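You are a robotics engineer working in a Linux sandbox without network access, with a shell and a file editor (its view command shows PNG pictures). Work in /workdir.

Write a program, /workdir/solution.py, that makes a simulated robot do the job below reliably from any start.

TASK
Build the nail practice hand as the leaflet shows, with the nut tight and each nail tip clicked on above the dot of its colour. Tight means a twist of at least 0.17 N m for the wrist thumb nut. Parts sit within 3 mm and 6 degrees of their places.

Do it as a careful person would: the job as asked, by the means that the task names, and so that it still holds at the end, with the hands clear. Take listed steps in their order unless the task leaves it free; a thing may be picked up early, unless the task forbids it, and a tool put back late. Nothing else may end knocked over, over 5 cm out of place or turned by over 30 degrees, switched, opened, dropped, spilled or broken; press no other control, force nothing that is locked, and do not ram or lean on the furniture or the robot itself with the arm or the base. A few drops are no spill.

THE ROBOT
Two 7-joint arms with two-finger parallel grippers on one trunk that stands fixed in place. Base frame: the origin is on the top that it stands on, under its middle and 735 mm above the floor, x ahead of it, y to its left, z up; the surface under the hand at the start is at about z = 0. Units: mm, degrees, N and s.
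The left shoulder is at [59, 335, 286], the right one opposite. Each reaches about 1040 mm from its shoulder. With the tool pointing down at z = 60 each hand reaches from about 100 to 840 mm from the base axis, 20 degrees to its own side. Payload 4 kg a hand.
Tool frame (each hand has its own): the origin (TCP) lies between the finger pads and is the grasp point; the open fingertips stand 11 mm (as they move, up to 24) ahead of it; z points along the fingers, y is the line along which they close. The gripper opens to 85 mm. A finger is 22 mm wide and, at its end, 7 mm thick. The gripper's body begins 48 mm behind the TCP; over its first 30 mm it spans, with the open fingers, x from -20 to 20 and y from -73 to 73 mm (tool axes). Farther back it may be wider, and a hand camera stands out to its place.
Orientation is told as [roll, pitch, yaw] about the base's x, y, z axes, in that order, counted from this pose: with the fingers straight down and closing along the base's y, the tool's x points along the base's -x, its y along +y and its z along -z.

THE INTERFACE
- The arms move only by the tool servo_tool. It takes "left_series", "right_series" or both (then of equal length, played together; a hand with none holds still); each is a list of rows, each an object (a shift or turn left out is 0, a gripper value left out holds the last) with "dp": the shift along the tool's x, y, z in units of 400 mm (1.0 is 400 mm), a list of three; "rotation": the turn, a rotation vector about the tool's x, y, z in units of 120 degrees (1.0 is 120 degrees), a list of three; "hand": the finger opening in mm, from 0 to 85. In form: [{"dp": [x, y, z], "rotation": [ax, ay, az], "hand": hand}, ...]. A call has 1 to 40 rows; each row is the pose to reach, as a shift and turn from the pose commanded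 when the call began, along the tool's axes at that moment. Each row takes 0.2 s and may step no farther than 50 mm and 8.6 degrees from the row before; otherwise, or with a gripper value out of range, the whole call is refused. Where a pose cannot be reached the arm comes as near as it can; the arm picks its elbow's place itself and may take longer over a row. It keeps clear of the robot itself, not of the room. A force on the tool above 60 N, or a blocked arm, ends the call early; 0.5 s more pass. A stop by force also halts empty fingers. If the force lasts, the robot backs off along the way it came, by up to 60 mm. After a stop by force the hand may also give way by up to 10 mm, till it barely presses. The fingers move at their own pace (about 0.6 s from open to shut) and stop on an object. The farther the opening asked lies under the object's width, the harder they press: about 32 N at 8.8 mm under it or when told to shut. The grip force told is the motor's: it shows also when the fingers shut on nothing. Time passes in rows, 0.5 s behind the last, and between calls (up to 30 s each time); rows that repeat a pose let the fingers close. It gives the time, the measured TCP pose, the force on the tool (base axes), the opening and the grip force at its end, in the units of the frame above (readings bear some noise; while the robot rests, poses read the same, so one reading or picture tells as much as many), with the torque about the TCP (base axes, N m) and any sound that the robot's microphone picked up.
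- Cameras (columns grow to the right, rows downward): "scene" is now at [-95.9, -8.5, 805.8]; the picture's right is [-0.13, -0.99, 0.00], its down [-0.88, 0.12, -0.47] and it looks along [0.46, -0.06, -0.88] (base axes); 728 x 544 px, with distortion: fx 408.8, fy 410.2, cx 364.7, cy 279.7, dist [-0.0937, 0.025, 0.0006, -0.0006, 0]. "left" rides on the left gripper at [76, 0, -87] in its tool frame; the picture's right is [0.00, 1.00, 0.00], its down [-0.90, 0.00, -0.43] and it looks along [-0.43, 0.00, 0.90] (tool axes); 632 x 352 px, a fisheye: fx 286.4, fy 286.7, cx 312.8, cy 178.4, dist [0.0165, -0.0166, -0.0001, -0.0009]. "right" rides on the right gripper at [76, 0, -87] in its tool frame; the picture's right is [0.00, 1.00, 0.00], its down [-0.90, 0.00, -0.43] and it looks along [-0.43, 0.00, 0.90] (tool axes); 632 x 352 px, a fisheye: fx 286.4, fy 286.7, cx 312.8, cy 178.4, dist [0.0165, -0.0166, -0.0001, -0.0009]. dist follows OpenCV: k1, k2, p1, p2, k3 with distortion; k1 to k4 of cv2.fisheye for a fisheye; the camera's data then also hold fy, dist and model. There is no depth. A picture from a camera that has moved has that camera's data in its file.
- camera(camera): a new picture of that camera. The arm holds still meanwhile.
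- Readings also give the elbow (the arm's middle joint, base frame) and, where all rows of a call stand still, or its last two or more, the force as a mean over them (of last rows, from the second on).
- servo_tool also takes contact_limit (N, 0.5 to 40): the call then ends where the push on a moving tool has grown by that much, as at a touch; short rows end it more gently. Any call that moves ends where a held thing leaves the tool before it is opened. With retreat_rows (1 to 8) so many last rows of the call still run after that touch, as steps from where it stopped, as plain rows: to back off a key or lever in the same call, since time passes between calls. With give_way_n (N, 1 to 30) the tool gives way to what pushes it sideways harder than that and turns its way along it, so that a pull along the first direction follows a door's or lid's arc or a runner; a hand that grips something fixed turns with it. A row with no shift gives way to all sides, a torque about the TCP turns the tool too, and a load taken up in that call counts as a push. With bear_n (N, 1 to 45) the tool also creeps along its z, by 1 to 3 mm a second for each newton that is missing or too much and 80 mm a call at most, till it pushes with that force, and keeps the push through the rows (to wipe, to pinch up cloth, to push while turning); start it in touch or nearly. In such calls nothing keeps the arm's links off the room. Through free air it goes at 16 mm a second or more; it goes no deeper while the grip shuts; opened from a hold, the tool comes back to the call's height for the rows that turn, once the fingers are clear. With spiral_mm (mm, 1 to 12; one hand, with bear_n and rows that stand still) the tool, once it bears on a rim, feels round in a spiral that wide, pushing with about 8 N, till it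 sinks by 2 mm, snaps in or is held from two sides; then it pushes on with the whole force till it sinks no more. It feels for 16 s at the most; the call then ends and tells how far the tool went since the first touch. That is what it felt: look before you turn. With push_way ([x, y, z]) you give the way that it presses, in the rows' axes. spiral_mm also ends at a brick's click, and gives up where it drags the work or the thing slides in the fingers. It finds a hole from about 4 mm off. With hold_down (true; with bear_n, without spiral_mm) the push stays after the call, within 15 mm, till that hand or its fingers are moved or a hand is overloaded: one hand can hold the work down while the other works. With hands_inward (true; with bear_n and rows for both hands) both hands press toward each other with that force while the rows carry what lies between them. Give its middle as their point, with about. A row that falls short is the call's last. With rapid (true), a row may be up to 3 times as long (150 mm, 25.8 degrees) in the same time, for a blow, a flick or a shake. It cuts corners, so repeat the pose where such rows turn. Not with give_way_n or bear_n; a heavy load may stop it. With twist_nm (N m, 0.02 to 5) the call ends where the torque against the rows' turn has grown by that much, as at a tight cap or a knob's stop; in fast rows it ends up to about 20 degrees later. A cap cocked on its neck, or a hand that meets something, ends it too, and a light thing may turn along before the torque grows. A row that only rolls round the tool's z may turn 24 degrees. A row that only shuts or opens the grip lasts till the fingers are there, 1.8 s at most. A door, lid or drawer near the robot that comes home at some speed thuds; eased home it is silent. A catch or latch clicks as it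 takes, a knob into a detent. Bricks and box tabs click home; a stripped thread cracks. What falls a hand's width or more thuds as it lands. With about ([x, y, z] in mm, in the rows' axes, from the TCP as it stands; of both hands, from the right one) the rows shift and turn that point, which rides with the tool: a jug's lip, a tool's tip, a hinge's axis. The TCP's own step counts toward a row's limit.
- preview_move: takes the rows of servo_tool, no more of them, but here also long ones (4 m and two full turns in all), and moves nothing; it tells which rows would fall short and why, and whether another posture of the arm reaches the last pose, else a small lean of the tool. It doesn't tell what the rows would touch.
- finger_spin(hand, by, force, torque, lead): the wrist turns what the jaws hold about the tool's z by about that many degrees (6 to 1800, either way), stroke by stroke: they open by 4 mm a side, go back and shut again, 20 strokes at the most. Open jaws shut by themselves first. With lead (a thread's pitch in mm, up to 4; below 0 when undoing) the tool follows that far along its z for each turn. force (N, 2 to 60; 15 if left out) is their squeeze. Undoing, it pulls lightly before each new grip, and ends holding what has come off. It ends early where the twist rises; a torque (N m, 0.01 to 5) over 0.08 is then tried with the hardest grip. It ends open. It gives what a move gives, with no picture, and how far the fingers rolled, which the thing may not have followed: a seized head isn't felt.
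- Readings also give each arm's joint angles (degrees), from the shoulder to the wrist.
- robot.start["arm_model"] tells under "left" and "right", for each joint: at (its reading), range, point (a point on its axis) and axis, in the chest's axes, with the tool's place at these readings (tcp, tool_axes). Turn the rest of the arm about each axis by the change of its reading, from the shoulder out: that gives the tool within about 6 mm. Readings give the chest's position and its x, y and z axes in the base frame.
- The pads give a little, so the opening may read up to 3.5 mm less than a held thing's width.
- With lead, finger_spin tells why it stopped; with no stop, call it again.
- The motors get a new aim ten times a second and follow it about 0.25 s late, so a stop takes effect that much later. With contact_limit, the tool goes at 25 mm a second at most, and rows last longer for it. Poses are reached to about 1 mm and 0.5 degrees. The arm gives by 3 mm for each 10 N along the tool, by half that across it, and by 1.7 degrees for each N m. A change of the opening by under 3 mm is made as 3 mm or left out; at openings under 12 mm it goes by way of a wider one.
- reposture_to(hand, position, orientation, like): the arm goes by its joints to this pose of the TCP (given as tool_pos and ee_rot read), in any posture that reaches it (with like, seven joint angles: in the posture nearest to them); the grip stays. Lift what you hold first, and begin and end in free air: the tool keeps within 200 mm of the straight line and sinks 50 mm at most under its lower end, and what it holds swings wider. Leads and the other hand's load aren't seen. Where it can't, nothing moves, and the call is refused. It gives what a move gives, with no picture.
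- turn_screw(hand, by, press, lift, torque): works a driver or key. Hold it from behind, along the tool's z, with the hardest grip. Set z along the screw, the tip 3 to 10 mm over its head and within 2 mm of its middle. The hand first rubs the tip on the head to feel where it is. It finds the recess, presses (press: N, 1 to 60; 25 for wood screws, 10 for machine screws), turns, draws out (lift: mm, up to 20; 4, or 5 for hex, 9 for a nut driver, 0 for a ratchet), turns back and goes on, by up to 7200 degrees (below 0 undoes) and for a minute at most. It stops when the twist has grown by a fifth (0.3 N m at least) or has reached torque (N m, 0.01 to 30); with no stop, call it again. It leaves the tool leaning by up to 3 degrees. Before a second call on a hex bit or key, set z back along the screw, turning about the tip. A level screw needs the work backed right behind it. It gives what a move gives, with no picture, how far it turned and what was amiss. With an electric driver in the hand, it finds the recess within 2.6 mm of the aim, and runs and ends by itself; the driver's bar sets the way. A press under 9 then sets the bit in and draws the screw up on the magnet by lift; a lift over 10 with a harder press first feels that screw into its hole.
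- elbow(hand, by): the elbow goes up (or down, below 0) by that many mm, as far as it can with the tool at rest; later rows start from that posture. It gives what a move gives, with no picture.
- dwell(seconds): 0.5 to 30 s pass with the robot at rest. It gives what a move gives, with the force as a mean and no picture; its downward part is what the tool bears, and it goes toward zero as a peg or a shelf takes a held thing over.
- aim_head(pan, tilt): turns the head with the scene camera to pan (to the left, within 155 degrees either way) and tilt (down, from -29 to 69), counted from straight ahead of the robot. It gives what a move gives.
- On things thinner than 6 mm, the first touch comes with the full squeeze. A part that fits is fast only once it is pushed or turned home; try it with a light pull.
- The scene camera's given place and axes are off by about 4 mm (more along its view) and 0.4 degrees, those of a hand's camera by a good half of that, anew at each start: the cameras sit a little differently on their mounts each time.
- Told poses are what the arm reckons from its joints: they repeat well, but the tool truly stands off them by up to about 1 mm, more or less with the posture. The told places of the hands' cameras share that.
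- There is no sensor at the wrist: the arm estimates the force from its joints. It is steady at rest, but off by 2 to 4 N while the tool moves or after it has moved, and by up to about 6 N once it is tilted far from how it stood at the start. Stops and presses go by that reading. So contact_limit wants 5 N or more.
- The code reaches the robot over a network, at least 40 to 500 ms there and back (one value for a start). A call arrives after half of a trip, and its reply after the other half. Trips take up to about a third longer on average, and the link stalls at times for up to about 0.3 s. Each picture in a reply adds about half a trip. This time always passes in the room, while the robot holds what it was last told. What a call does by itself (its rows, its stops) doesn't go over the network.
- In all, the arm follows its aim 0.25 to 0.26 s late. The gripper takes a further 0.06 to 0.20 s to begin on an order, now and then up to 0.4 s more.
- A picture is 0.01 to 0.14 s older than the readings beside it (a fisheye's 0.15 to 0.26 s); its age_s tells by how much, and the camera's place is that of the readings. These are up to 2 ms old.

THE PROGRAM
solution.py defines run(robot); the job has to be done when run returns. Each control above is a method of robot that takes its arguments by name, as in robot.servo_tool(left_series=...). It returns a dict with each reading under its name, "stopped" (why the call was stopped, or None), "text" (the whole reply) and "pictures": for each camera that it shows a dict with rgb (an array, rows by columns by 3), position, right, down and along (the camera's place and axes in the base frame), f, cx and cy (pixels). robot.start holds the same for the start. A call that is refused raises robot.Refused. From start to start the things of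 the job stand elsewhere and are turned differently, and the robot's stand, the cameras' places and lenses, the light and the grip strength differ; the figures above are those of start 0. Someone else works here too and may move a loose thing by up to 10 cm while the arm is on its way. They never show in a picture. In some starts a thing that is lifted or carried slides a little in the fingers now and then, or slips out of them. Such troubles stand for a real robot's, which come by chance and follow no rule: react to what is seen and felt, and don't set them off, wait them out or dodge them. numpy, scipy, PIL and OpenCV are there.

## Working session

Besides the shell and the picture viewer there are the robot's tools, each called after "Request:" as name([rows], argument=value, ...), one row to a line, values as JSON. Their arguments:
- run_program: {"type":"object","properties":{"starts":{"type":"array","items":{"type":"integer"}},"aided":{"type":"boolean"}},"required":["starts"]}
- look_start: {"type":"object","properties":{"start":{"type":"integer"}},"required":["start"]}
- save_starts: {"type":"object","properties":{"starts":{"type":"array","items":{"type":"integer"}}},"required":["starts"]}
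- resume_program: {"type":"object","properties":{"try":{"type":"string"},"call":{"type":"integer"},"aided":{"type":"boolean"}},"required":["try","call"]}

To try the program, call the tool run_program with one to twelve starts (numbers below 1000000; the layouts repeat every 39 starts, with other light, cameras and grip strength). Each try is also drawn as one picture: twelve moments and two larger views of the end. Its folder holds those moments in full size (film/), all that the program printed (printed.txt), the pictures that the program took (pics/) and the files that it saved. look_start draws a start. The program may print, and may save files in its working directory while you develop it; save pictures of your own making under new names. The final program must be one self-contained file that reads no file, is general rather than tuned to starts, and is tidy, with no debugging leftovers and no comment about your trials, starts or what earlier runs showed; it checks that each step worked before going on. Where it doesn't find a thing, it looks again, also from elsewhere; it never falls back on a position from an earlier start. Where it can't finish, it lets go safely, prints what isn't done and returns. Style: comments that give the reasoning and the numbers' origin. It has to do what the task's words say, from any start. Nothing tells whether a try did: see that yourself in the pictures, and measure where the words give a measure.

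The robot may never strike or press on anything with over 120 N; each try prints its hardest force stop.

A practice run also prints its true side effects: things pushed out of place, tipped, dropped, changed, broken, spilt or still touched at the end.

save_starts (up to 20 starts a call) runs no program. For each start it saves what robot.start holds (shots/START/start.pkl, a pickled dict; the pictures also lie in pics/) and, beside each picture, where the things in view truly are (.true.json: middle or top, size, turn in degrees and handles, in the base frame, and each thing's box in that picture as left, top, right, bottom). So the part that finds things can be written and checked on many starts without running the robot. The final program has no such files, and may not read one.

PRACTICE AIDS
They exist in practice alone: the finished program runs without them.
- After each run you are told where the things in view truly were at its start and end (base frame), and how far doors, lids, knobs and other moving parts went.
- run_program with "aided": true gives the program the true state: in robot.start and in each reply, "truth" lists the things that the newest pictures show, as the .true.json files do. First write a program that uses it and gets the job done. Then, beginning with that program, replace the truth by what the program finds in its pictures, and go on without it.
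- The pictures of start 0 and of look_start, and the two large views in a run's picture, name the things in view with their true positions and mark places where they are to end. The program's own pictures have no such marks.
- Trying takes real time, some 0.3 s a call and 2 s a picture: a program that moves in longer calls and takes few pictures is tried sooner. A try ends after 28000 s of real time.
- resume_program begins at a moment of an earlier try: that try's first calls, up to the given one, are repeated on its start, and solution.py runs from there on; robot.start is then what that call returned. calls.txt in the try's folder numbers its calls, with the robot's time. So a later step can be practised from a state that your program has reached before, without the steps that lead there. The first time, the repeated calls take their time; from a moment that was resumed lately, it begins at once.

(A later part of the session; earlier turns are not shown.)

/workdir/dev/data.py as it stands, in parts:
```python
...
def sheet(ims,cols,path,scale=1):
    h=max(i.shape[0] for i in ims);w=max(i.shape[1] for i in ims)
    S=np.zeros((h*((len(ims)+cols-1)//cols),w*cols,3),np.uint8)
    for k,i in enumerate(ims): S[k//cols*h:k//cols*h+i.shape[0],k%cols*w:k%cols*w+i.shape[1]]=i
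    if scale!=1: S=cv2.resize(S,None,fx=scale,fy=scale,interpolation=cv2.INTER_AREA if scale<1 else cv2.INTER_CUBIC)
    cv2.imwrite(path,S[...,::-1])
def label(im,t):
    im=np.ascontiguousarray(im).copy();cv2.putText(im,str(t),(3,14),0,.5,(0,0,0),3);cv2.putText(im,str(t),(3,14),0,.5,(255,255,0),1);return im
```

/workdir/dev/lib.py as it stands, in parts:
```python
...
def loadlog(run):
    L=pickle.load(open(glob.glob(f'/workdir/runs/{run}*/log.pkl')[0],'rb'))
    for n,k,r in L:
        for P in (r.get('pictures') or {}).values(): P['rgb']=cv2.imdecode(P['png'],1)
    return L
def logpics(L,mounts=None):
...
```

```bash
cd /workdir && cat dev/x3.py dev/wrap.py dev/lib.py dev/lay.py dev/t_plan.py dev/data.py build.sh
```

```text
def show(p): return f'{p.p.round(1)} yaw {p.yaw:.1f} tilt {p.tilt:.1f}'
def tru(kind,near):
    c=[t for t in REC.truth or [] if KIND.get(t['name'],t['name'])==kind]
    if not c: return ''
    t=min(c,key=lambda t:np.linalg.norm(np.array(t['centre'])-near));return f"T{[int(v) for v in t['centre'][:2]]} z{t['foot_top_z'][0]:.0f} yaw {t['yaw']:.0f} tilt {t['tilt']}"
def resurvey(cell):
    for arm in cell.arms: arm.park()
    r=cell.robot.camera(camera='scene');T=list(r['truth'])
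    if cell.rest is None: T+=cell.robot.start['truth']
    first=lambda n:[tpose(t) for t in T if t['name']==n][0]
    cell.rest=first('practice hand rest')
    if cell.leaflet is None:
        cell.leaflet=first('practice hand leaflet');cell.trays=find_trays(Picture(r['pictures']['scene']),cell.rest)
    for tray,name in zip(cell.trays,('palm parts tray','finger parts tray')):
        if any(t['name']==name for t in T): tray.pose=first(name)
    seen=[]
    for t in T:
        if t['name'] in KIND and t['foot_top_z'][0]<13 and all(np.linalg.norm(p.pose.p-tpose(t).p)>3 for p in seen): seen.append(Part(KIND[t['name']],tpose(t)))
    cell.loose=seen+[p for p in cell.loose if not any(q.kind==p.kind for q in seen)]
    cell.mark_bounds()
def fetch(cell,kind,seat):
    for k in range(8):
        part=[p for p in cell.loose if p.kind==kind][0];E=Errand(cell,part,seat)
        cost,holds=E.direct(part.pose,2.0)
        if holds: return part,holds
        H=usable(cell,part,part.pose,E.pinches,margin=2.0);so=H and E.stopover(H[:8])
        if so: print('STAGE',kind);pick(cell,part,so[0]);put_down(cell,so[0].arm,so[1]);continue
        goal=E.slide_goal();st=goal and E.stroke(goal)
        if not st: raise Trouble('stuck')
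        print('SLIDE',kind,st[0].arm.side,heading_and_lean(part.pose*st[0].tool));slide(cell,E,*st)
    raise Trouble('too many rounds')
def tip_test(cell,arm,seat,base,k):
    target,picture=sight_seat(cell,arm,hover_over(cell,arm,seat),seat,base,np.zeros((1,3)));in_hand(cell,arm,picture)
    way=[(1,0),(-1,0),(0,1),(0,-1),(0,0)][k]
    for d in (2.5,2,1.5,1,.5,0,-.5,-1):
        tool=(target*flat(way[0]*d,way[1]*d,0,0 if k<4 else 4*d))*arm.held.pose.inverse()
        arm.line(tool.raised(7),rest=2);free=arm.force;e=tool.raised(7).step_to(arm.pose)
        arm.line(tool.raised(-2.5),step=2.0,rest=3,pressing=True);snap='snap' in cell.readings['text'];z=arm.pose.p[2]-tool.p[2];f=arm.force-free
        if not snap:
            arm.line(tool.raised(-5),step=2.0,rest=3,pressing=True);snap='snap' in cell.readings['text']
        print('  peck',way,d,'err',(e[:3]@target.R)[:2],f'z {z:.1f}',f@target.R,f'then z {arm.pose.p[2]-tool.p[2]:.1f}',(arm.force-free)@target.R,'SNAP' if snap else '')
        if snap: return
def step(cell,kind,seat,base,focus,depth,k=0):
    for attempt in range(3):
        try:
            print('==',kind,len(REC.log));part,holds=fetch(cell,kind,seat);arm=holds[0].arm
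            print(' holds',[(h.arm.side,np.round(heading_and_lean(part.pose*h.tool))) for h in holds])
            if kind=='back': mount_back(cell,part,holds,seat);return part
            pick(cell,part,holds[0])
            if kind=='nut':
                top=seat.raised(STUD_TOP-seat.p[2])
                target,picture=sight_seat(cell,arm,hover_over(cell,arm,seat),top,None,np.zeros((1,3)));in_hand(cell,arm,picture);print(' nut in tool',arm.held.pose.p)
                tool=target*arm.held.pose.inverse();arm.line(tool.raised(4),rest=1);free=arm.force
                print(' nut down',lower(arm,tool.raised(-14),6)-14,arm.force-free);cell.photo(arm);print(tru('nut',target.p),len(REC.log))
                for j in range(4):
                    r=arm.command('finger_spin',by=1800,force=20,torque=0.22,lead=1.0);cell.photo(arm);print(arm.pose.p,arm.force-free,tru('nut',target.p),tru('practice hand rest',target.p))
                    if 'twist' in r['text'] or 'tight' in r['text']: break
            elif 'tip' in kind: tip_test(cell,arm,seat,base,k)
            else: mount(cell,arm,seat,base,np.array(focus,float).reshape(-1,3),depth)
            return leave_built(cell,arm,seat)
        except Trouble as t:
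            print('TROUBLE',t)
            if kind=='back' and attempt: raise
            for arm in cell.arms:
                if arm.held and arm.opening>arm.grip-3 and kind!='back':
                    put_down(cell,arm,min(Errand(cell,arm.held,seat).spots(),key=lambda p:arm.discomfort((p*arm.held.pose.inverse()))-cell.gap(p.out(footprint(kind)))*3+np.linalg.norm(p.p-arm.pose.p)/100))
                elif arm.held: arm.held=None
                elif arm.pose.p[2]<100: arm.set_jaws(min(arm.opening+6,85));withdraw(arm)
            resurvey(cell)
def run(robot):
    cell=Cell(robot);resurvey(cell)
    palm=step(cell,'palm',PALM_ON_REST,None,np.c_[PIN_HOLES,[0,0]],STUD_TOP-REST_TOP)
    fingers={}
    for k in (4,1,0,3,2):
        kind,peg,direction,dot=DIGITS[k]
        fingers[k]=step(cell,kind,PALM_ON_REST*flat(*peg,LEDGE,direction)*flat(*-ring_of(kind)),palm,[ring_of(kind),tenon_of(kind)],PEG_TOP-LEDGE)
    step(cell,'back',PALM_ON_REST.raised(BLOCK_TOP),None,None,0)
    step(cell,'nut',PALM_ON_REST*flat(*PIN_HOLES[1],BLOCK_TOP+BACK_TOP),None,None,0)
    for k,c in enumerate(('red','white','pink','purple','teal')):
        f=fingers[k]
        if f: step(cell,c+' tip',f.pose*flat(0,tenon_of(f.kind)[1]-SOCKET,NAIL_BED),f,None,0,k)
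    for arm in cell.arms: arm.park()


# ---- dev wrapper: records every call ----
import pickle as _pk, time as _tm, traceback as _tb
KIND={'palm piece':'palm','hand back piece':'back','wrist thumb nut':'nut','practice thumb':'thumb','practice finger':'finger','practice long finger':'long finger','practice little finger':'little finger',**{c+' nail tip':c+' tip' for c in('red','pink','purple','teal','white')}}
def tpose(t): return flat(t['centre'][0],t['centre'][1],t['foot_top_z'][0],t['yaw'])
class _Rec:
    def __init__(s,robot):
        s.r=robot;s.start=robot.start;s.Refused=robot.Refused;s.log=[];s.truth=robot.start.get('truth');s.keep('start',{},robot.start)
    def keep(s,name,kw,r):
        r=dict(r)
        if r.get('pictures'): r['pictures']={c:{**{k:v for k,v in P.items() if k!='rgb'},'png':cv2.imencode('.png',P['rgb'])[1]} for c,P in r['pictures'].items()}
        if r.get('truth'): s.truth=r['truth']
        s.log.append((name,kw,r))
    def __getattr__(s,name):
        def f(**kw):
            try: r=getattr(s.r,name)(**kw)
            except s.Refused as e:
                s.log.append((name,kw,{'refused':str(e)}));print('REFUSED',name,e);raise
            s.keep(name,kw,r)
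            extra=[l for l in r['text'].split('\n') if not l.startswith(('t:','left_','right_','chest','head pan','truth','left joints allow','right joints allow'))]
            if extra and name!='camera': print(f'  [{len(s.log)-1}]',name,' / '.join(extra)[:400])
            return r
        return f
_run=run
def run(robot):
    global REC
    REC=rec=_Rec(robot);t0=_tm.time();np.set_printoptions(precision=1,suppress=True,linewidth=160)
    try: _run(rec)
    except Exception: print(_tb.format_exc())
    finally:
        print('calls',len(rec.log),'real',round(_tm.time()-t0),'cpu',round(_tm.process_time()),'t',[r['t'] for _,_,r in rec.log if 't' in r][-1]);_pk.dump(rec.log,open('log.pkl','wb'))
import sys,glob;sys.path.insert(0,'/workdir/dev')
for _f in sorted(glob.glob('/workdir/src/[0-8]*.py')): exec(compile(open(_f).read(),_f,'exec'))
from data import *
import pickle,os
def tpose(t): return flat(t['centre'][0],t['centre'][1],t['foot_top_z'][0],t['yaw'])
def toolpose(e):
    s=e['cam'];r=e['read'];return Pose(r[s+'_tool_pos'],Rotation.from_euler('xyz',r[s+'_ee_rot'],degrees=True).as_matrix()@FINGERS_DOWN)
MOUNT=pickle.load(open('/workdir/tmp/mount.pkl','rb')) if os.path.exists('/workdir/tmp/mount.pkl') else {}
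def pic(e,s=None):
    b=[] if e['cam']=='scene' else [(toolpose(e),jaw_solids(e['read'][e['cam']+'_opening']))]
    return Picture(e['P'],MOUNT.get((s,e['cam']),np.zeros(6)),b)
def crop(p,centre,half,zoom,edges=(),pose=None,pts=()):
    c=p.pixels(np.asarray(centre,float));h=half/p.scale_at(np.asarray(centre,float));z=zoom/(2*h)
    M=np.array([[z,0,zoom/2-z*c[0]],[0,z,zoom/2-z*c[1]]]);im=cv2.warpAffine(p.rgb,M,(zoom,zoom),flags=cv2.INTER_CUBIC).clip(0,255).astype(np.uint8)
    def dot(uv,col):
        for q in (uv*z+M[:,2]).reshape(-1,2): cv2.circle(im,tuple(int(v) for v in q*16),16,col,-1,cv2.LINE_AA,4)
    for e in edges:
        if e.picture is p:
            dot(p.pixels(pose.out(e.points)),(0,0,255));dot(e.found[e.weights>.3],(0,200,0))
    for q in pts: dot(p.pixels(q),(255,0,255))
    return im
def loadlog(run):
    L=pickle.load(open(glob.glob(f'/workdir/runs/{run}*/log.pkl')[0],'rb'))
    for n,k,r in L:
        for P in (r.get('pictures') or {}).values(): P['rgb']=cv2.imdecode(P['png'],1)
    return L
def logpics(L,mounts=None):
    out=[];read=L[0][2]
    for i,(n,k,r) in enumerate(L):
        if 'left_tool_pos' in r: read=r
        if n=='camera' and 'pictures' in r:
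            cam=k['camera'];e={'cam':cam,'read':read,'P':r['pictures'][cam]}
            b=[] if cam=='scene' else [(toolpose(e),jaw_solids(read[cam+'_opening']))]
            out.append((i,cam,Picture(e['P'],(mounts or {}).get(cam,np.zeros(6)),b),r.get('truth'),read))
    return out
from lib import *
import json,time
KIND={'palm piece':'palm','hand back piece':'back','wrist thumb nut':'nut','practice thumb':'thumb','practice finger':'finger','practice long finger':'long finger','practice little finger':'little finger',**{c+' nail tip':c+' tip' for c in('red','pink','purple','teal','white')}}
def things(n):
    T=[]
    for f in sorted(glob.glob(f'/workdir/shots/{n}/pics/*.true.json')):
        j=json.load(open(f))
        for t in (j if isinstance(j,list) else j['things']):
            if not any(t['name']==u['name'] and t['centre']==u['centre'] for u in T): T.append(t)
    if n in RUNS:
        for e in pickle.load(open(RUNS[n],'rb')):
            for t in e['truth']:
                if sum(u['name']==t['name'] for u in T)<(2 if t['name']=='practice finger' else 1) and not any(t['name']==u['name'] and np.linalg.norm(np.subtract(t['centre'],u['centre']))<20 for u in T): T.append(t)
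    return T
class Fake:
    def __init__(s,n): s.start=pickle.load(open(f'/workdir/shots/{n}/start.pkl','rb'))
def layout(n):
    cell=Cell(Fake(n));T=things(n);first=lambda k:[tpose(t) for t in T if t['name']==k][0]
    cell.leaflet=first('practice hand leaflet');cell.rest=first('practice hand rest')
    C=pickle.load(open('/workdir/tmp/trays.pkl','rb')) if os.path.exists('/workdir/tmp/trays.pkl') else {}
    if n not in C:
        C[n]=[(t.kind,*t.pose.p[:2],t.pose.yaw) for t in find_trays(Picture(cell.robot.start['pictures']['scene']),cell.rest)];pickle.dump(C,open('/workdir/tmp/trays.pkl','wb'))
    cell.trays=[Part(k,flat(x,y,0,a)) for k,x,y,a in C[n]]
    for tray,name in zip(cell.trays,('palm parts tray','finger parts tray')):
        if any(t['name']==name for t in T): tray.pose=first(name);tray.true=True
    cell.loose=[Part(KIND[t['name']],tpose(t)) for t in T if t['name'] in KIND];cell.mark_bounds()
    return cell
def seats():
    out=[('palm',PALM_ON_REST)];F={}
    for k in (4,1,0,3,2):
        kind,peg,direction,dot=DIGITS[k];F[k]=PALM_ON_REST*flat(*peg,LEDGE,direction)*flat(*-ring_of(kind));out.append((kind,F[k]))
    out+=[('back',PALM_ON_REST.raised(BLOCK_TOP)),('nut',PALM_ON_REST*flat(*PIN_HOLES[1],BLOCK_TOP+BACK_TOP))]
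    return out+[(c+' tip',F[k]*flat(0,tenon_of(DIGITS[k][0])[1]-SOCKET,NAIL_BED)) for k,c in enumerate(('red','white','pink','purple','teal'))]
if __name__=='__main__':
  for n in range(26):
    cell=layout(n);msg=[];t0=time.time()
    for kind,seat in seats():
        c=[p for p in cell.loose if p.kind==kind]
        if not c: msg.append(kind+':?');cell.built.append(Part(kind,seat));continue
        part=c[0]
        if kind!='back':
            H=holds_at(cell,part,part.pose);D=holds_at(cell,part,cell.rest*seat,[h for h in H if h.grip.mounts and (kind!='nut' or abs(heading_and_lean(h.tool)[1])<1)])
            if not H: msg.append(f'{kind}:NONE{part.pose.p[:2].round()}')
            elif not D: msg.append(f'{kind}:stage')
            elif D[0].cost>9: msg.append(f'{kind}:{D[0].cost:.0f}')
        cell.loose.remove(part);part.pose=seat;cell.built.append(part)
    print(n,[(t.pose.p[:2].round().tolist(),round(t.pose.yaw),hasattr(t,'true')) for t in cell.trays[:1]],msg,round(time.time()-t0,1))
from lay import *
import sys
def hs(h,pose): 
    t=pose*h.tool;return f"{h.arm.side[0]}({heading_and_lean(t)[0]:.0f},{heading_and_lean(t)[1]:.0f},r{np.degrees(np.arcsin(t.R[2,1])):.0f})"
for n in map(int,sys.argv[1:]):
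    cell=layout(n);t0=time.time();print('==',n,flush=True)
    for kind,seat in seats():
        c=[p for p in cell.loose if p.kind==kind]
        if not c: cell.built.append(Part(kind,seat));continue
        part=c[0];msg=[];t1=time.time();E=Errand(cell,part,seat)
        for k in range(8):
            cost,holds=E.direct(part.pose,2.0)
            if holds:
                if msg or kind=='back': msg.append(f'take {cost:.0f} '+' '.join(hs(h,part.pose) for h in holds)+f' turn {wrap(E.seat.yaw-part.pose.yaw):.0f}')
                break
            H=usable(cell,part,part.pose,E.pinches,margin=2.0);so=H and E.stopover(H[:8])
            if so: msg.append(f'stage {hs(so[0],part.pose)}->{so[1].p[:2].round()} {wrap(so[1].yaw-part.pose.yaw):.0f}');part.pose=so[1];continue
            goal=E.slide_goal();st=goal and E.stroke(goal)
            if not st: msg.append('STUCK '+('no stroke' if goal else 'no goal'));break
            msg.append(f'slide {hs(st[0],part.pose)} {part.pose.step_to(st[1][-1])[[0,1,5]].round()}');part.pose=st[1][-1]
        if msg: print('  ',kind,*msg,f'{time.time()-t1:.0f}s',sep=' | ',flush=True)
        cell.loose.remove(part);part.pose=seat;cell.built.append(part)
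import pickle,glob,cv2,numpy as np
def load(path):
    L=pickle.load(open(path,'rb'))
    for e in L:
        e['P']['rgb']=cv2.imdecode(e['P']['png'],1)
    return L
RUNS={int(p.split('start')[1].split('/')[0]):p for p in sorted(glob.glob('/workdir/runs/00[8]_start*/log.pkl')+glob.glob('/workdir/runs/010_start*/log.pkl'))}
def sheet(ims,cols,path,scale=1):
    h=max(i.shape[0] for i in ims);w=max(i.shape[1] for i in ims)
    S=np.zeros((h*((len(ims)+cols-1)//cols),w*cols,3),np.uint8)
    for k,i in enumerate(ims): S[k//cols*h:k//cols*h+i.shape[0],k%cols*w:k%cols*w+i.shape[1]]=i
    if scale!=1: S=cv2.resize(S,None,fx=scale,fy=scale,interpolation=cv2.INTER_AREA if scale<1 else cv2.INTER_CUBIC)
    cv2.imwrite(path,S[...,::-1])
def label(im,t):
    im=np.ascontiguousarray(im).copy();cv2.putText(im,str(t),(3,14),0,.5,(0,0,0),3);cv2.putText(im,str(t),(3,14),0,.5,(255,255,0),1);return im
#!/bin/bash
# ./build.sh file...  -> solution.py
cd /workdir; cat "$@" > solution.py; python3 -m py_compile solution.py && wc -l solution.py
```

```bash
cd /workdir && for s in 10 8 3; do echo "######## $s"; sed -n '/== nut/,$p' runs/017_start$s/printed.txt | grep -v "in hand\|elbow\|  ->\|  rest\|at grip\|gripped" | cut -c1-210; done | head -230
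```

```text
######## 10
== nut 225
STAGE nut
located nut [149.3 362.1  -0.2] yaw 113.9 tilt 0.0 0.94 1.00 0.35 T[150, 364] z0 yaw 120 tilt 0
 holds [('left', array([-148.,    0.]))]
located nut [320.5 445.6   4.2] yaw 128.2 tilt 0.0 0.88 1.00 0.46 T[320, 446] z4 yaw 127 tilt 0
 nut in tool [-0.2  1.  26. ]
  [263] servo_tool stopped in row 3 (left hand): the force on the tool changed by as much as was asked; the commanded pose now lies on the row's line, as far along as the tool got
 nut down 1.4179052142414719 [-0.6  0.1  0.6]
T[360, 219] z61 yaw -91 tilt 1 265
  [265] finger_spin fingers rolled: 430.0 / strokes: 3 / stopped: the grip shut on nothing
[361.8 218.7  87.6] [-0.2 -0.9 -0.6] T[367, 206] z45 yaw -69 tilt 90 T[277, 203] z0 yaw -91 tilt 0
  [267] finger_spin fingers rolled: 180.0 / strokes: 2 / stopped: the grip shut on nothing
[357.6 217.   85.3] [-0.3  0.3  0. ] T[323, 221] z45 yaw 100 tilt 91 T[277, 203] z0 yaw -91 tilt 0
  [269] finger_spin fingers rolled: 16.0 / strokes: 2 / stopped: it turns too hard, or the strokes slip, at about 0.07 N m
[355.9 216.9  86.3] [ 0.3  0.  -1.8] T[324, 221] z45 yaw 100 tilt 91 T[277, 203] z0 yaw -91 tilt 0
  [271] finger_spin fingers rolled: 0.0 / strokes: 0 / stopped: the jaws are shut, and hold nothing
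[355.9 216.9  86.3] [ 0.4  0.  -1.9] T[324, 221] z45 yaw 100 tilt 91 T[277, 203] z0 yaw -91 tilt 0
  left nut [-1.4 -1.5 -0.2  0.  -0.   0. ] 0.12 1.00 T[322, 225] z46 yaw 98 tilt 92 wanted [359.3 217.8  50. ] yaw -90.6 tilt 0.0
== red tip 276
 holds [('left', array([47., 10.]))]
located red tip [ 240.6 -112.2    4.1] yaw -43.2 tilt 0.0 0.98 1.00 0.21 T[241, -112] z4 yaw -43 tilt 0
  [285] servo_tool stopped in row 3 (left hand): the held thing left the tool; the commanded pose is now the measured one
TROUBLE the jaws closed to 0.0 mm on the red tip
== red tip 291
 holds [('left', array([36.,  0.]))]
located red tip [ 247.7 -115.1    4.2] yaw -53.9 tilt 0.0 0.98 1.00 0.23 T[248, -115] z4 yaw -54 tilt 0
  base thumb [ 0.3  0.1  0.4 -0.   0.  -0.1] 0.92 0.51
  peck (1, 0) 2.5 err [-0.3  0.8] z 2.6 [-3.1  1.  14.4] then z 2.6 [-4.3  1.3 22.4] 
  peck (1, 0) 2 err [-0.1 -0.6] z 2.4 [-2.3  0.2 15.7] then z 2.4 [-2.  -0.6 20.6] 
  peck (1, 0) 1.5 err [-0.1  0.1] z 2.4 [-2.4 -0.  15.1] then z 2.4 [-3.4 -0.2 20.4] 
  peck (1, 0) 1 err [ 0.4 -0. ] z 2.7 [-0.9 -0.9 15.6] then z 2.7 [-1.9 -0.8 21. ] 
  [322] servo_tool heard: snap
  peck (1, 0) 0.5 err [0.5 0.3] z -0.1 [-0.1  1.7  7.7] then z -0.1 [-0.1  1.7  7.7] SNAP
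  left red tip [-1.  -0.4  0.4 -0.   0.  -1.7] 0.98 1.00 T[291, 131] z37 yaw -37 tilt 0 wanted [291.9 130.3  36.5] yaw -34.9 tilt 0.0
== white tip 326
 holds [('right', array([36.,  0.]))]
located white tip [274.  -67.8   3.9] yaw -53.8 tilt 0.0 0.95 1.00 0.33 T[274, -68] z4 yaw -54 tilt 0
  base finger [ 0.1  0.1  0.6 -0.   0.  -1.5] 0.73 0.52
  peck (-1, 0) 2.5 err [-0.4 -0.1] z 2.7 [ 2.4 -1.1 10.1] then z 2.3 [ 3.5 -2.1 14.9] 
  peck (-1, 0) 2 err [ 0.3 -0.1] z 2.3 [ 2.6 -1.1 10.7] then z 2.3 [ 3.5 -1.8 14.4] 
  peck (-1, 0) 1.5 err [-0.3 -0.7] z 2.3 [ 2.  -0.8 10.4] then z 2.3 [ 2.8 -1.3 13.9] 
  peck (-1, 0) 1 err [ 0.4 -0.2] z 2.5 [ 1.7 -1.7 11.1] then z 2.5 [ 2.7 -2.5 14.7] 
  peck (-1, 0) 0.5 err [-0.   0.2] z 2.3 [ 2.5 -1.4 10.6] then z 2.2 [ 3.6 -2.1 14.2] 
  peck (-1, 0) 0 err [0.2 0.3] z 2.3 [ 2.3 -1.6 11.1] then z 2.3 [ 3.4 -2.4 14.7] 
  peck (-1, 0) -0.5 err [-0.3 -0.5] z 2.2 [ 1.6 -0.6 10.5] then z 2.2 [ 1.3 -1.2 13.7] 
  peck (-1, 0) -1 err [-0.4  0.2] z 2.1 [ 1.4 -1.4  8.8] then z 2.1 [ 1.7 -1.4 13.7] 
  left white tip [ 6.   1.1 -0.6  0.  -0.   1.3] 0.56 0.86 T[187, 166] z14 yaw 178 tilt 180 wanted [210.1 164.   36.5] yaw -70.0 tilt 0.0
== pink tip 372
SLIDE pink tip left (np.float64(157.0), np.float64(0.0))
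located pink tip [235.6  14.1   5. ] yaw 156.8 tilt 0.0 0.96 1.00 0.30 T[236, 14] z4 yaw 157 tilt 0
  [382] servo_tool stopped in row 5 (left hand): the force on the tool changed by as much as was asked; the commanded pose now lies on the row's line, as far along as the tool got
  pressed -1.6 [-2.  -1.2  7.7]
  slid [12.4 -0.1  0.   0.   0.   0.2] [-3.4 -1.3  3.4]
located pink tip [247.9  13.9   4.6] yaw 156.4 tilt 0.0 0.96 1.00 0.30 T[248, 14] z4 yaw 157 tilt 0
 holds [('right', array([-114.,    0.]))]
located pink tip [248.5  14.5   4.5] yaw 157.6 tilt 0.0 0.87 1.00 0.43 T[248, 14] z4 yaw 157 tilt 0
  base long finger [-0.5  0.4  0.4 -0.   0.  -0.7] 0.76 0.65
  peck (0, 1) 2.5 err [ 0.3 -0.3] z 1.8 [2.  0.  7.7] then z 1.7 [ 2.2 -0.6 11.2] 
  peck (0, 1) 2 err [-0.3  0.6] z 1.8 [ 2.4 -0.3  8.4] then z 1.7 [ 2.6 -0.7 11.4] 
  [416] servo_tool heard: snap
  peck (0, 1) 1.5 err [ 0.2 -0.3] z 1.7 [ 0.8 -1.1  7.6] then z 0.7 [ 1.5 -1.1 10. ] SNAP
  left pink tip [-0.1 -1.   0.1  0.  -0.   1. ] 0.56 1.00 T[189, 202] z37 yaw -85 tilt 0 wanted [188.6 202.2  36.5] yaw -85.0 tilt 0.0
== purple tip 420
 holds [('right', array([ 32., -10.]))]
located purple tip [ 267.5 -257.9   -0.5] yaw -58.5 tilt 0.0 0.95 1.00 0.32 T[267, -258] z0 yaw -58 tilt 0
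  base finger [-1.1  0.8  0.7  0.   0.  -0.8] 0.83 0.60
  peck (0, -1) 2.5 err [ 0.7 -0.2] z 2.5 [ 2.5 -0.4  7. ] then z 2.0 [ 3.7 -1.  10.3] 
  peck (0, -1) 2 err [ 0.4 -0.1] z 1.6 [ 2.8 -0.6  7.4] then z 1.2 [ 3.8 -0.8 10. ] 
  peck (0, -1) 1.5 err [ 0.3 -0.2] z 0.8 [-0.9 -0.6  4.6] then z 0.7 [ 0.9 -0.5  9.6] 
  peck (0, -1) 1 err [-0.1  0.1] z 0.3 [1.6 1.6 5.6] then z -0.0 [2.8 1.7 9.1] 
  peck (0, -1) 0.5 err [ 0.3 -0.2] z 0.3 [0.8 0.8 5.6] then z -0.0 [2.1 0.6 9.5] 
  peck (0, -1) 0 err [-0.1 -0.3] z 0.2 [ 1.9 -0.4  5.4] then z -0.1 [ 3.8 -0.2  9.4] 
  peck (0, -1) -0.5 err [-0.  -0.1] z 0.3 [ 1.5 -0.1  5.6] then z -0.0 [ 3.5 -0.2  9.6] 
  peck (0, -1) -1 err [-0.1 -0.2] z 0.5 [ 1.  -0.4  4.4] then z 0.3 [ 3.1 -0.3  8.9] 
  left purple tip [-0.2  1.6  0.2 -0.   0.  -2.1] 0.86 1.00 T[207, 246] z38 yaw -104 tilt 0 wanted [206.9 244.3  36.5] yaw -99.9 tilt 0.0
== teal tip 464
SLIDE teal tip left (np.float64(40.0), np.float64(0.0))
located teal tip [ 197.9 -223.6   -0.2] yaw 41.0 tilt 0.0 0.98 1.00 0.23 T[198, -223] z0 yaw 40 tilt 0
  [471] servo_tool stopped in row 5 (left hand): the force on the tool changed by as much as was asked; the commanded pose now lies on the row's line, as far along as the tool got
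  pressed -0.5 [1.  1.7 3.4]
  slid [-11.9  12.6   0.    0.    0.   -1. ] [ 2.5 -1.6  3.8]
located teal tip [ 186.9 -210.8   -0.3] yaw 39.9 tilt 0.0 0.98 1.00 0.24 T[187, -210] z0 yaw 40 tilt 0
 holds [('left', array([130., -20.]))]
located teal tip [ 187.  -210.7   -0.5] yaw 39.5 tilt 0.0 0.94 1.00 0.36 T[187, -210] z0 yaw 40 tilt 0
  base little finger [-0.9  0.8  0.9  0.   0.  -1.7] 0.83 0.53
  peck (0, 0) 2.5 err [-0.1 -0.6] z 0.3 [ 1.9 -0.4 10.3] then z 0.2 [ 0.8 -0.1 16.4] 
  [501] servo_tool heard: snap
  peck (0, 0) 2 err [-0.4  0.1] z 1.9 [-0.8 -0.1 14.3] then z -1.4 [ 0.1  0.8 15.3] SNAP
  left teal tip [0.4 0.5 0.1 0.  0.  4.3] 0.93 0.91 T[234, 280] z37 yaw -112 tilt 0 wanted [233.2 278.9  36.5] yaw -117.1 tilt 0.0
calls 506 real 1536 cpu 34 t 842.8
######## 8
== nut 218
 holds [('left', array([27.,  0.]))]
located nut [240.7 563.6  -0. ] yaw -63.7 tilt 0.0 0.92 1.00 0.41 T[240, 564] z0 yaw -63 tilt 0
 nut in tool [ 0.5  0.5 26.9]
  [238] servo_tool stopped in row 4 (left hand): the force on the tool changed by as much as was asked; the commanded pose now lies on the row's line, as far along as the tool got
 nut down -5.394825276967694 [-0.2 -0.4  0.1]
T[392, 244] z56 yaw -89 tilt 0 240
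  [240] finger_spin fingers rolled: 970.0 / strokes: 6
[392.2 243.4  81. ] [-1.6 -0.4  0.8] T[392, 244] z53 yaw 21 tilt 0 T[312, 226] z0 yaw -89 tilt 0
  [242] finger_spin fingers rolled: 890.0 / strokes: 6
[392.2 243.2  80. ] [ 0.6 -1.  -0.3] T[392, 243] z51 yaw -150 tilt 0 T[312, 226] z0 yaw -89 tilt 0
  [244] finger_spin fingers rolled: 295.0 / strokes: 4 / stopped: the twist at the wrist rose to the torque asked for
[391.7 242.7  80.1] [ 0.5  0.6 -0.7] T[392, 243] z50 yaw -91 tilt 0 T[312, 226] z0 yaw -89 tilt 0
  left nut [-0.  -0.2 -0.4  0.  -0.  -0.5] 0.86 1.00 T[392, 243] z50 yaw -91 tilt 0 wanted [392.  242.7  50. ] yaw -89.1 tilt 0.0
== red tip 249
SLIDE red tip left (np.float64(149.0), np.float64(0.0))
located red tip [281.5  -6.8   5.3] yaw 148.5 tilt 0.0 0.98 0.93 0.23 T[281, -7] z4 yaw 149 tilt 0
  [256] servo_tool stopped in row 5 (left hand): the force on the tool changed by as much as was asked; the commanded pose now lies on the row's line, as far along as the tool got
  pressed -1.4 [-0.8  0.2  6.7]
  slid [17.5 -0.2  0.   0.   0.   0.5] [-1.8  0.1  7. ]
located red tip [296.1  -6.9   4.2] yaw 148.6 tilt 0.0 0.99 1.00 0.21 T[295, -6] z4 yaw 149 tilt 0
 holds [('left', array([-121.,    0.]))]
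located red tip [295.4  -7.3   4.2] yaw 148.8 tilt 0.0 0.99 1.00 0.17 T[295, -6] z4 yaw 149 tilt 0
  base thumb [-0.3 -0.4  0.9 -0.   0.  -0.2] 0.92 0.50
  peck (1, 0) 2.5 err [-0.2 -0.3] z 2.0 [-2.7  0.4 13.6] then z 1.8 [-3.4  0.3 18.3] 
  peck (1, 0) 2 err [-0.  -0.1] z -0.6 [-1.2  1.3  6.7] then z -0.6 [-2.2  0.2 11.6] 
  [287] servo_tool heard: snap
  peck (1, 0) 1.5 err [ 0.2 -0.2] z -0.4 [-0.1 -0.4  5. ] then z -1.3 [-1.7 -0.7 10.2] SNAP
  left red tip [ 1.1 -1.1  0.3 -0.   0.   0.1] 0.98 1.00 T[330, 153] z37 yaw -33 tilt 0 wanted [329.6 153.2  36.5] yaw -33.3 tilt 0.0
== white tip 291
SLIDE white tip left (np.float64(-65.0), np.float64(0.0))
located white tip [ 300.6 -209.2    4.9] yaw -64.8 tilt 0.0 0.96 0.92 0.29 T[301, -208] z4 yaw -65 tilt 0
  [298] servo_tool stopped in row 5 (left hand): the force on the tool changed by as much as was asked; the commanded pose now lies on the row's line, as far along as the tool got
  pressed -0.9 [0.  0.4 4. ]
  slid [ 0.4 19.2  0.   0.   0.  -0.2] [ 0.1 -1.8  4.8]
located white tip [ 300.9 -191.1    4.5] yaw -65.2 tilt 0.0 0.97 1.00 0.27 T[301, -190] z4 yaw -65 tilt 0
 holds [('right', array([25.,  0.]))]
located white tip [ 301.2 -190.     4.3] yaw -65.4 tilt 0.0 0.86 1.00 0.34 T[301, -190] z4 yaw -65 tilt 0
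  base finger [ 0.3 -0.3  0.7 -0.   0.   0.8] 0.89 0.51
  peck (-1, 0) 2.5 err [0.3 0. ] z 2.8 [ 1.5 -3.1  9.7] then z 2.8 [ 2.5 -4.1 13.3] 
  [327] servo_tool heard: snap
  peck (-1, 0) 2 err [ 0.5 -0.1] z 0.9 [4.3 0.1 5.3] then z -0.2 [4.3 0.3 9.6] SNAP
  left white tip [ 0.5 -0.5  0.4 -0.   0.  -0.2] 0.79 1.00 T[248, 183] z37 yaw -67 tilt 1 wanted [246.4 184.1  36.5] yaw -68.3 tilt 0.0
== pink tip 331
 holds [('right', array([-52., -20.]))]
located pink tip [ 264.7 -259.4    0.4] yaw -142.5 tilt 0.0 0.95 1.00 0.35 T[265, -260] z0 yaw -142 tilt 0
  base long finger [-0.6  0.1  0.6 -0.   0.   0.2] 0.90 0.53
  [351] servo_tool heard: snap
  peck (0, 1) 2.5 err [0.5 0.1] z 0.9 [ 0.9 -0.8  4.2] then z -0.1 [ 1.  -1.4  6.8] SNAP
  left pink tip [ 0.2  0.6  0.1 -0.  -0.  -2.6] 0.84 1.00 T[224, 221] z37 yaw -84 tilt 0 wanted [222.7 220.9  36.5] yaw -83.3 tilt 0.0
== purple tip 355
 holds [('left', array([141., -20.]))]
located purple tip [ 239.7 -209.    -0.1] yaw 50.6 tilt 0.0 0.97 1.00 0.28 T[239, -209] z0 yaw 51 tilt 0
  base finger [ 0.1  0.3  0.8  0.   0.  -0.7] 0.91 0.50
  peck (0, -1) 2.5 err [-0.2 -0.3] z 2.3 [-1.  -0.5 12.4] then z 0.2 [-1.2 -0.9 14.7] 
  peck (0, -1) 2 err [ 0.1 -0.7] z 0.0 [0.7 1.7 6.7] then z -0.4 [ 0.7  1.7 14.9] 
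  peck (0, -1) 1.5 err [-0.5 -0.5] z -0.3 [-0.7  1.8  6.4] then z -0.4 [-0.3  0.7 13.1] 
  peck (0, -1) 1 err [0.  0.5] z -0.3 [-0.6  0.9  8.5] then z -0.4 [-0.6  0.7 14.2] 
  peck (0, -1) 0.5 err [ 0.1 -0.3] z -0.4 [ 0.  -0.2  8.3] then z -0.4 [-0.  -0.5 14. ] 
  peck (0, -1) 0 err [-0.3  0.2] z -0.4 [-0.5  0.1  7.3] then z -0.5 [-0.7 -0.  12.8] 
  peck (0, -1) -0.5 err [ 0.  -0.3] z -0.5 [ 1.  -0.3  7.6] then z -0.6 [ 0.7 -0.4 13.7] 
  peck (0, -1) -1 err [ 0.4 -0.4] z -0.3 [0.5 0.1 7.9] then z -0.5 [ 0.3  0.  13.6] 
  left purple tip [-0.5  0.3  0.3  0.   0.   1.6] 0.94 1.00 T[240, 263] z38 yaw -95 tilt 0 wanted [240.5 261.6  36.5] yaw -98.1 tilt 0.0
== teal tip 404
 holds [('right', array([-63.,   0.]))]
located teal tip [297.8 -81.2   4.3] yaw -152.4 tilt 0.0 0.98 1.00 0.24 T[298, -81] z4 yaw -153 tilt 0
  base little finger [ 0.3  0.2  0.   0.   0.  -0.1] 0.91 0.64
  peck (0, 0) 2.5 err [0.3 0.3] z 1.6 [1.7 0.7 6.3] then z 1.6 [2.6 1.3 9. ] 
  peck (0, 0) 2 err [-0.5 -0.1] z 1.5 [1.4 0.4 5.5] then z 1.5 [1.6 0.8 7.8] 
  peck (0, 0) 1.5 err [ 0.3 -0.2] z 1.5 [0.3 1.3 4.5] then z 1.5 [1.6 1.3 7.3] 
  peck (0, 0) 1 err [ 0.2 -0.3] z 1.7 [ 1.4 -0.4  6. ] then z 1.6 [1.8 0.3 8.5] 
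  peck (0, 0) 0.5 err [0.1 0. ] z 1.5 [1.  0.6 5.8] then z 1.3 [0.4 0.6 7.9] 
  peck (0, 0) 0 err [-0.3  0.5] z 1.5 [0.9 0.3 6.5] then z 1.4 [1.2 0.7 8.9] 
  peck (0, 0) -0.5 err [-0.4 -0.6] z 1.5 [0.6 0.4 6.4] then z 1.3 [0.1 0.4 8.6] 
  peck (0, 0) -1 err [-0.4  0.4] z 1.5 [0.8 1.5 5.7] then z 1.4 [1.4 1.7 8. ] 
  left teal tip [ 0.4  2.   0.  -0.  -0.  -7.3] 0.85 1.00 T[267, 300] z38 yaw -128 tilt 0 wanted [265.  298.9  36.5] yaw -114.8 tilt 0.0
calls 452 real 1906 cpu 31 t 903.7
######## 3
== nut 330
 holds [('left', array([-7.,  0.]))]
located nut [730.8 164.8   0.2] yaw -104.8 tilt 0.0 0.93 1.00 0.37 T[731, 165] z0 yaw -97 tilt 0
 nut in tool [-0.3  0.3 26.2]
  [350] servo_tool stopped in row 3 (left hand): the force on the tool changed by as much as was asked; the commanded pose now lies on the row's line, as far along as the tool got
 nut down -0.09117892833819496 [-2.5 -0.1  1.1]
T[533, 136] z61 yaw 2 tilt 0 352
  [352] finger_spin fingers rolled: 1030.0 / strokes: 6
[532.8 137.3  85.6] [-1.3  0.9  1.4] T[532, 138] z54 yaw 53 tilt 0 T[554, 59] z0 yaw 4 tilt 0
  [354] finger_spin fingers rolled: 910.0 / strokes: 6
[532.  137.2  82.6] [-2.5 -0.3  1. ] T[532, 137] z51 yaw -137 tilt 0 T[554, 59] z0 yaw 4 tilt 0
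  [356] finger_spin fingers rolled: 501.0 / strokes: 5 / stopped: the twist at the wrist rose to the torque asked for
[532.1 137.8  81.8] [-2.1  0.   1.8] T[532, 138] z50 yaw 76 tilt 0 T[554, 59] z0 yaw 4 tilt 0
  left nut [-1.   1.2 -0.3 -0.  -0.  -0.1] 0.83 1.00 T[532, 138] z50 yaw 76 tilt 0 wanted [533.1 136.1  50. ] yaw 4.0 tilt 0.0
== red tip 361
 holds [('left', array([85.,  0.]))]
located red tip [292.9  55.    4.1] yaw 174.1 tilt 0.0 0.88 1.00 0.44 T[292, 55] z4 yaw 175 tilt 0
  base thumb [ 0.4 -0.3  0.1 -0.  -0.  -0.2] 0.92 0.48
  peck (1, 0) 2.5 err [0.4 0.1] z 2.5 [ 2.   0.8 10.1] then z 2.5 [ 2.3  1.2 12.8] 
  peck (1, 0) 2 err [ 0.2 -0.2] z 2.6 [-1.1  0.4  6.6] then z 2.6 [-1.1  1.8  9.7] 
  peck (1, 0) 1.5 err [0.2 0.2] z 0.8 [0.4 1.7 5.1] then z 0.8 [0.8 3.  7.1] 
  peck (1, 0) 1 err [-0.3  0.3] z 0.7 [-1.9  1.   3.3] then z 0.7 [-2.1  2.8  9.3] 
  peck (1, 0) 0.5 err [-0.4 -0. ] z 0.7 [-0.8  1.2  4.5] then z 0.7 [-0.6  1.8  7.4] 
  peck (1, 0) 0 err [ 0.3 -0.3] z 0.6 [-0.5 -0.1  4. ] then z 0.6 [-0.6  1.3  7.1] 
  peck (1, 0) -0.5 err [-0.2  0. ] z 0.8 [-1.6  3.1  6.9] then z 0.8 [-1.2  3.9  9.8] 
  peck (1, 0) -1 err [-0.3 -0.4] z 0.9 [1.1 0.5 2.1] then z 0.8 [1.4 1.8 6.4] 
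  left red tip [ 1.8  0.5 -0.   0.   0.   0.5] 0.48 1.00 T[624, 78] z37 yaw 38 tilt 4 wanted [624.8  80.3  36.5] yaw 60.0 tilt 0.0
== white tip 406
 holds [('right', array([-40.,   0.]))]
located white tip [184.8  53.9   4.2] yaw -130.9 tilt 0.0 0.91 1.00 0.31 T[186, 54] z4 yaw -130 tilt 0
  base finger [ 0.9  0.3  0.8 -0.  -0.   0.4] 0.94 0.53
  [429] servo_tool heard: snap
  peck (-1, 0) 2.5 err [0.6 0.2] z 0.8 [-1.   1.6  1.5] then z -0.3 [-2.4  2.   7.1] SNAP
  left white tip [ 0.6  1.6  0.4 -0.  -0.   1.6] 0.83 1.00 T[600, -2] z37 yaw 28 tilt 0 wanted [599.8  -2.8  36.5] yaw 25.3 tilt 0.0
== pink tip 433
 holds [('left', array([-90.,   0.]))]
located pink tip [362.8  34.6   3.8] yaw 179.3 tilt 0.0 0.93 1.00 0.37 T[363, 35] z4 yaw 180 tilt 0
  base long finger [ 0.3  1.1  0.5 -0.  -0.   0.7] 0.90 0.50
  peck (0, 1) 2.5 err [ 0.2 -0.3] z 1.0 [-2.8 -0.3  5. ] then z 0.8 [-2.8  0.3  8.1] 
  peck (0, 1) 2 err [ 0.2 -0. ] z 1.1 [ 0.3 -0.3  5.7] then z 1.0 [-0.7  0.3  8.5] 
  peck (0, 1) 1.5 err [0.4 0.3] z 0.9 [1.  0.  4.9] then z 0.8 [ 0.7 -0.   7.6] 
  peck (0, 1) 1 err [-0.5  0.5] z 0.9 [-1.3  0.3  5.8] then z 0.8 [-2.5  0.5  9.8] 
  [466] servo_tool heard: snap
  peck (0, 1) 0.5 err [-0.2  0.8] z -0.1 [-2.3 -1.5  8.4] then z -0.2 [-3.1 -1.2 11.9] 
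  peck (0, 1) 0 err [0.  0.5] z -0.0 [-2.7 -2.1  5.7] then z -0.1 [-3.4 -1.   9. ] 
  peck (0, 1) -0.5 err [-0.2  0.6] z 0.3 [ 1.9 -1.2  6.2] then z 0.2 [ 1.2 -0.8  8.9] 
  peck (0, 1) -1 err [-0.3  0.9] z 0.1 [-1.5 -2.4  5.5] then z -0.0 [-2.4 -1.2  8.9] 
  left pink tip [ 0.8  0.8  0.4 -0.  -0.  -0.2] 0.87 1.00 T[565, -29] z37 yaw 10 tilt 0 wanted [564.6 -29.8  36.5] yaw 10.0 tilt 0.0
== purple tip 481
 holds [('left', array([-168.,    0.]))]
located purple tip [238.8  33.7   4.2] yaw 102.3 tilt 0.0 0.94 1.00 0.35 T[239, 34] z4 yaw 102 tilt 0
  base finger [ 0.6  1.4  0.7 -0.   0.   0.9] 0.92 0.50
  peck (0, -1) 2.5 err [0.1 0.1] z 2.4 [-1.8  1.4  9.5] then z 2.4 [-1.2  1.7 12.3] 
  peck (0, -1) 2 err [0.  0.3] z 2.2 [0.3 1.9 9.4] then z 2.2 [-0.9  2.5 12.7] 
  peck (0, -1) 1.5 err [0.1 0.3] z 0.9 [-0.5  1.8  5.8] then z 0.8 [-1.4  2.6  8.1] 
  peck (0, -1) 1 err [ 0.  -0.5] z 0.7 [-1.2  0.7  5.1] then z 0.6 [-1.1  0.8  8.2] 
  peck (0, -1) 0.5 err [-0.  -0.1] z 1.0 [-0.1  1.9  3.9] then z 0.9 [-0.4  2.   9.1] 
  peck (0, -1) 0 err [ 0.2 -0.4] z 0.6 [-1.5 -0.8  6.2] then z 0.5 [-1.9  0.2  8.5] 
  peck (0, -1) -0.5 err [-0.2  0.1] z 0.7 [-2.   0.4  6.5] then z 0.6 [-2.9  0.9  9.2] 
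  peck (0, -1) -1 err [-0.4 -0.2] z 0.6 [-1.   2.2  5.8] then z 0.6 [-2.2  2.6  8.9] 
```

View /workdir/start0/pics/000_scene.png

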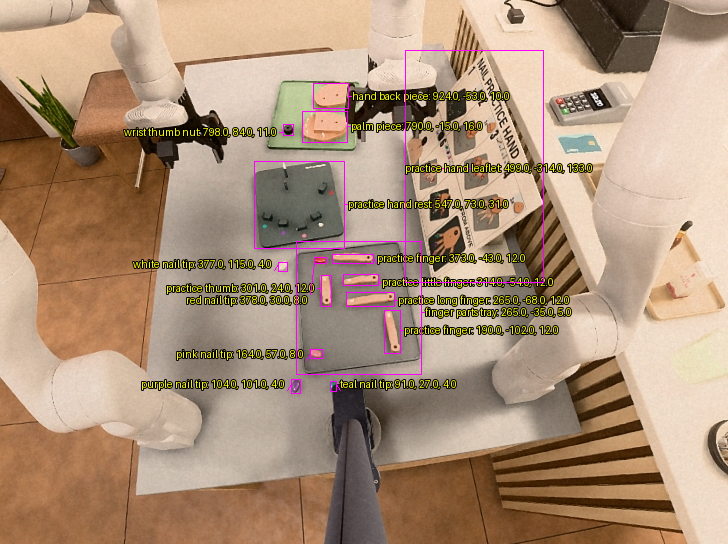

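```bash
cd /workdir
grep -n "  rest\|mount \|==" runs/017_start10/printed.txt | cut -c1-160; cat > dev/_a.py <<'E'
from lib import *
L=loadlog('017_start10')
print([ (n,list((r.get('pictures') or {}).keys())) for n,k,r in L[250:266]])
print(L[263][2]['text'][:1500])
E
python3 dev/_a.py
```

```text
1:== palm 4
3:mount left [ 2.5  0.5 -0.7 -0.3  0.1 -0.1  2.1 -2.6  0.1  0.3 -0.   0.3 -0.2  0.  -0.5 -0.1 -0.1  0.   0.   0.1  0. ]
7:  rest [276.6 202.2  -0.5] yaw -91.0 tilt 0.0 0.88 0.57 T[277, 203] z0 yaw -91 tilt 0
13:== little finger 39
15:mount right [ 1.  -0.5  1.3  0.1  0.1 -0.1 -0.5  1.6  0.1 -0.3  0.   0.   0.3 -0.   0.  -0.1  0.2 -0.   0.2 -0.1  0.1]
19:  rest [277.2 203.3  -0.3] yaw -90.7 tilt 0.0 0.87 0.56 T[277, 203] z0 yaw -91 tilt 0
25:== finger 76
30:  rest [277.3 203.7  -0.1] yaw -90.6 tilt 0.0 0.82 0.55 T[277, 203] z0 yaw -91 tilt 0
36:== thumb 99
41:  rest [276.3 202.5  -0.2] yaw -91.0 tilt 0.0 0.96 0.51 T[277, 203] z0 yaw -91 tilt 0
48:== finger 125
53:  rest [277.1 203.4  -0.5] yaw -90.8 tilt 0.0 0.85 0.43 T[277, 203] z0 yaw -91 tilt 0
59:== long finger 150
64:  rest [277.2 203.6  -0.2] yaw -90.7 tilt 0.0 0.88 0.44 T[277, 203] z0 yaw -91 tilt 0
71:== back 172
79:  rest [277.4 203.   -1.1] yaw -90.7 tilt 0.0 0.91 0.50 T[277, 203] z0 yaw -91 tilt 0
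106:== nut 225
117:  rest [279.5 202.8  -1.6] yaw -90.6 tilt 0.0 0.65 0.43 T[277, 203] z0 yaw -91 tilt 0
133:== red tip 276
139:== red tip 291
144:  rest [276.7 202.4   0.2] yaw -90.8 tilt 0.0 0.92 0.48 T[277, 203] z0 yaw -91 tilt 0
155:== white tip 326
160:  rest [276.7 203.8  -0.6] yaw -90.9 tilt 0.0 0.82 0.41 T[277, 203] z0 yaw -91 tilt 0
173:== pink tip 372
184:  rest [276.9 203.8  -0.6] yaw -90.9 tilt 0.0 0.80 0.43 T[277, 203] z0 yaw -91 tilt 0
193:== purple tip 420
198:  rest [277.1 203.9  -0.8] yaw -90.8 tilt 0.0 0.86 0.37 T[277, 203] z0 yaw -91 tilt 0
211:== teal tip 464
222:  rest [276.5 202.6  -0.6] yaw -91.0 tilt 0.0 0.85 0.37 T[277, 204] z0 yaw -91 tilt 0
[('servo_tool', []), ('servo_tool', []), ('servo_tool', []), ('camera', ['left']), ('servo_tool', []), ('servo_tool', []), ('servo_tool', []), ('servo_tool', []), ('camera', ['left']), ('servo_tool', []), ('servo_tool', []), ('camera', ['left']), ('servo_tool', []), ('servo_tool', []), ('camera', ['left']), ('finger_spin', [])]
t: 399.1
left_tool_pos: [359.5, 218.6, 87.8]
left_ee_rot: [-0.2, -0.3, 179.7]
left_contact_force: [-1.0, 0.6, 1.0]
left_ft_torque: [-0.05, -0.19, 0.18]
left_opening: 24.5
left_gripper_force: 34.6
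left_joint angles: [15.2, 23.9, -6.5, 127.0, 5.4, 29.7, -25.5]
left_elbow: [224.9, 291.0, 670.9]
right_tool_pos: [451.3, -554.5, 430.6]
right_ee_rot: [-0.2, -0.2, -119.9]
right_contact_force: [0.2, -0.2, 0.9]
right_ft_torque: [0.04, 0.03, 0.0]
right_opening: 24.5
right_gripper_force: 0.0
right_joint angles: [-34.0, 20.2, -7.0, 59.2, 2.7, 101.0, 88.1]
right_elbow: [176.8, -415.0, 681.1]
left joints allow a turn about the tool's z of: [270.0, -230.0]
chest position: [0.1, -0.2, 285.8]
chest axes: [[1.0, 0.0, 0.0], [0.0, 1.0, 0.0], [0.0, 0.0, 1.0]]
head pan, tilt: [24.0, 59.2]
stopped in row 3 (left hand): the force on the tool changed by as much as was asked; the commanded pose now lies on the row's line, as far along as the tool got
```

```bash
cd /workdir && cat > dev/_a.py <<'E'
from lib import *
L=loadlog('017_start10')
M={'left':np.array([2.5,.5,-.7,-.3,.1,-.1]),'right':np.array([1,-.5,1.3,.1,.1,-.1])}
P=[p for p in logpics(L,M) if 255<p[0]<266]
print([p[0] for p in P])
sheet([label(p[2].rgb.astype(np.uint8),p[0]) for p in P],2,'tmp/a.png',1.3)
E
python3 dev/_a.py
```

```text
[258, 261, 264]
```

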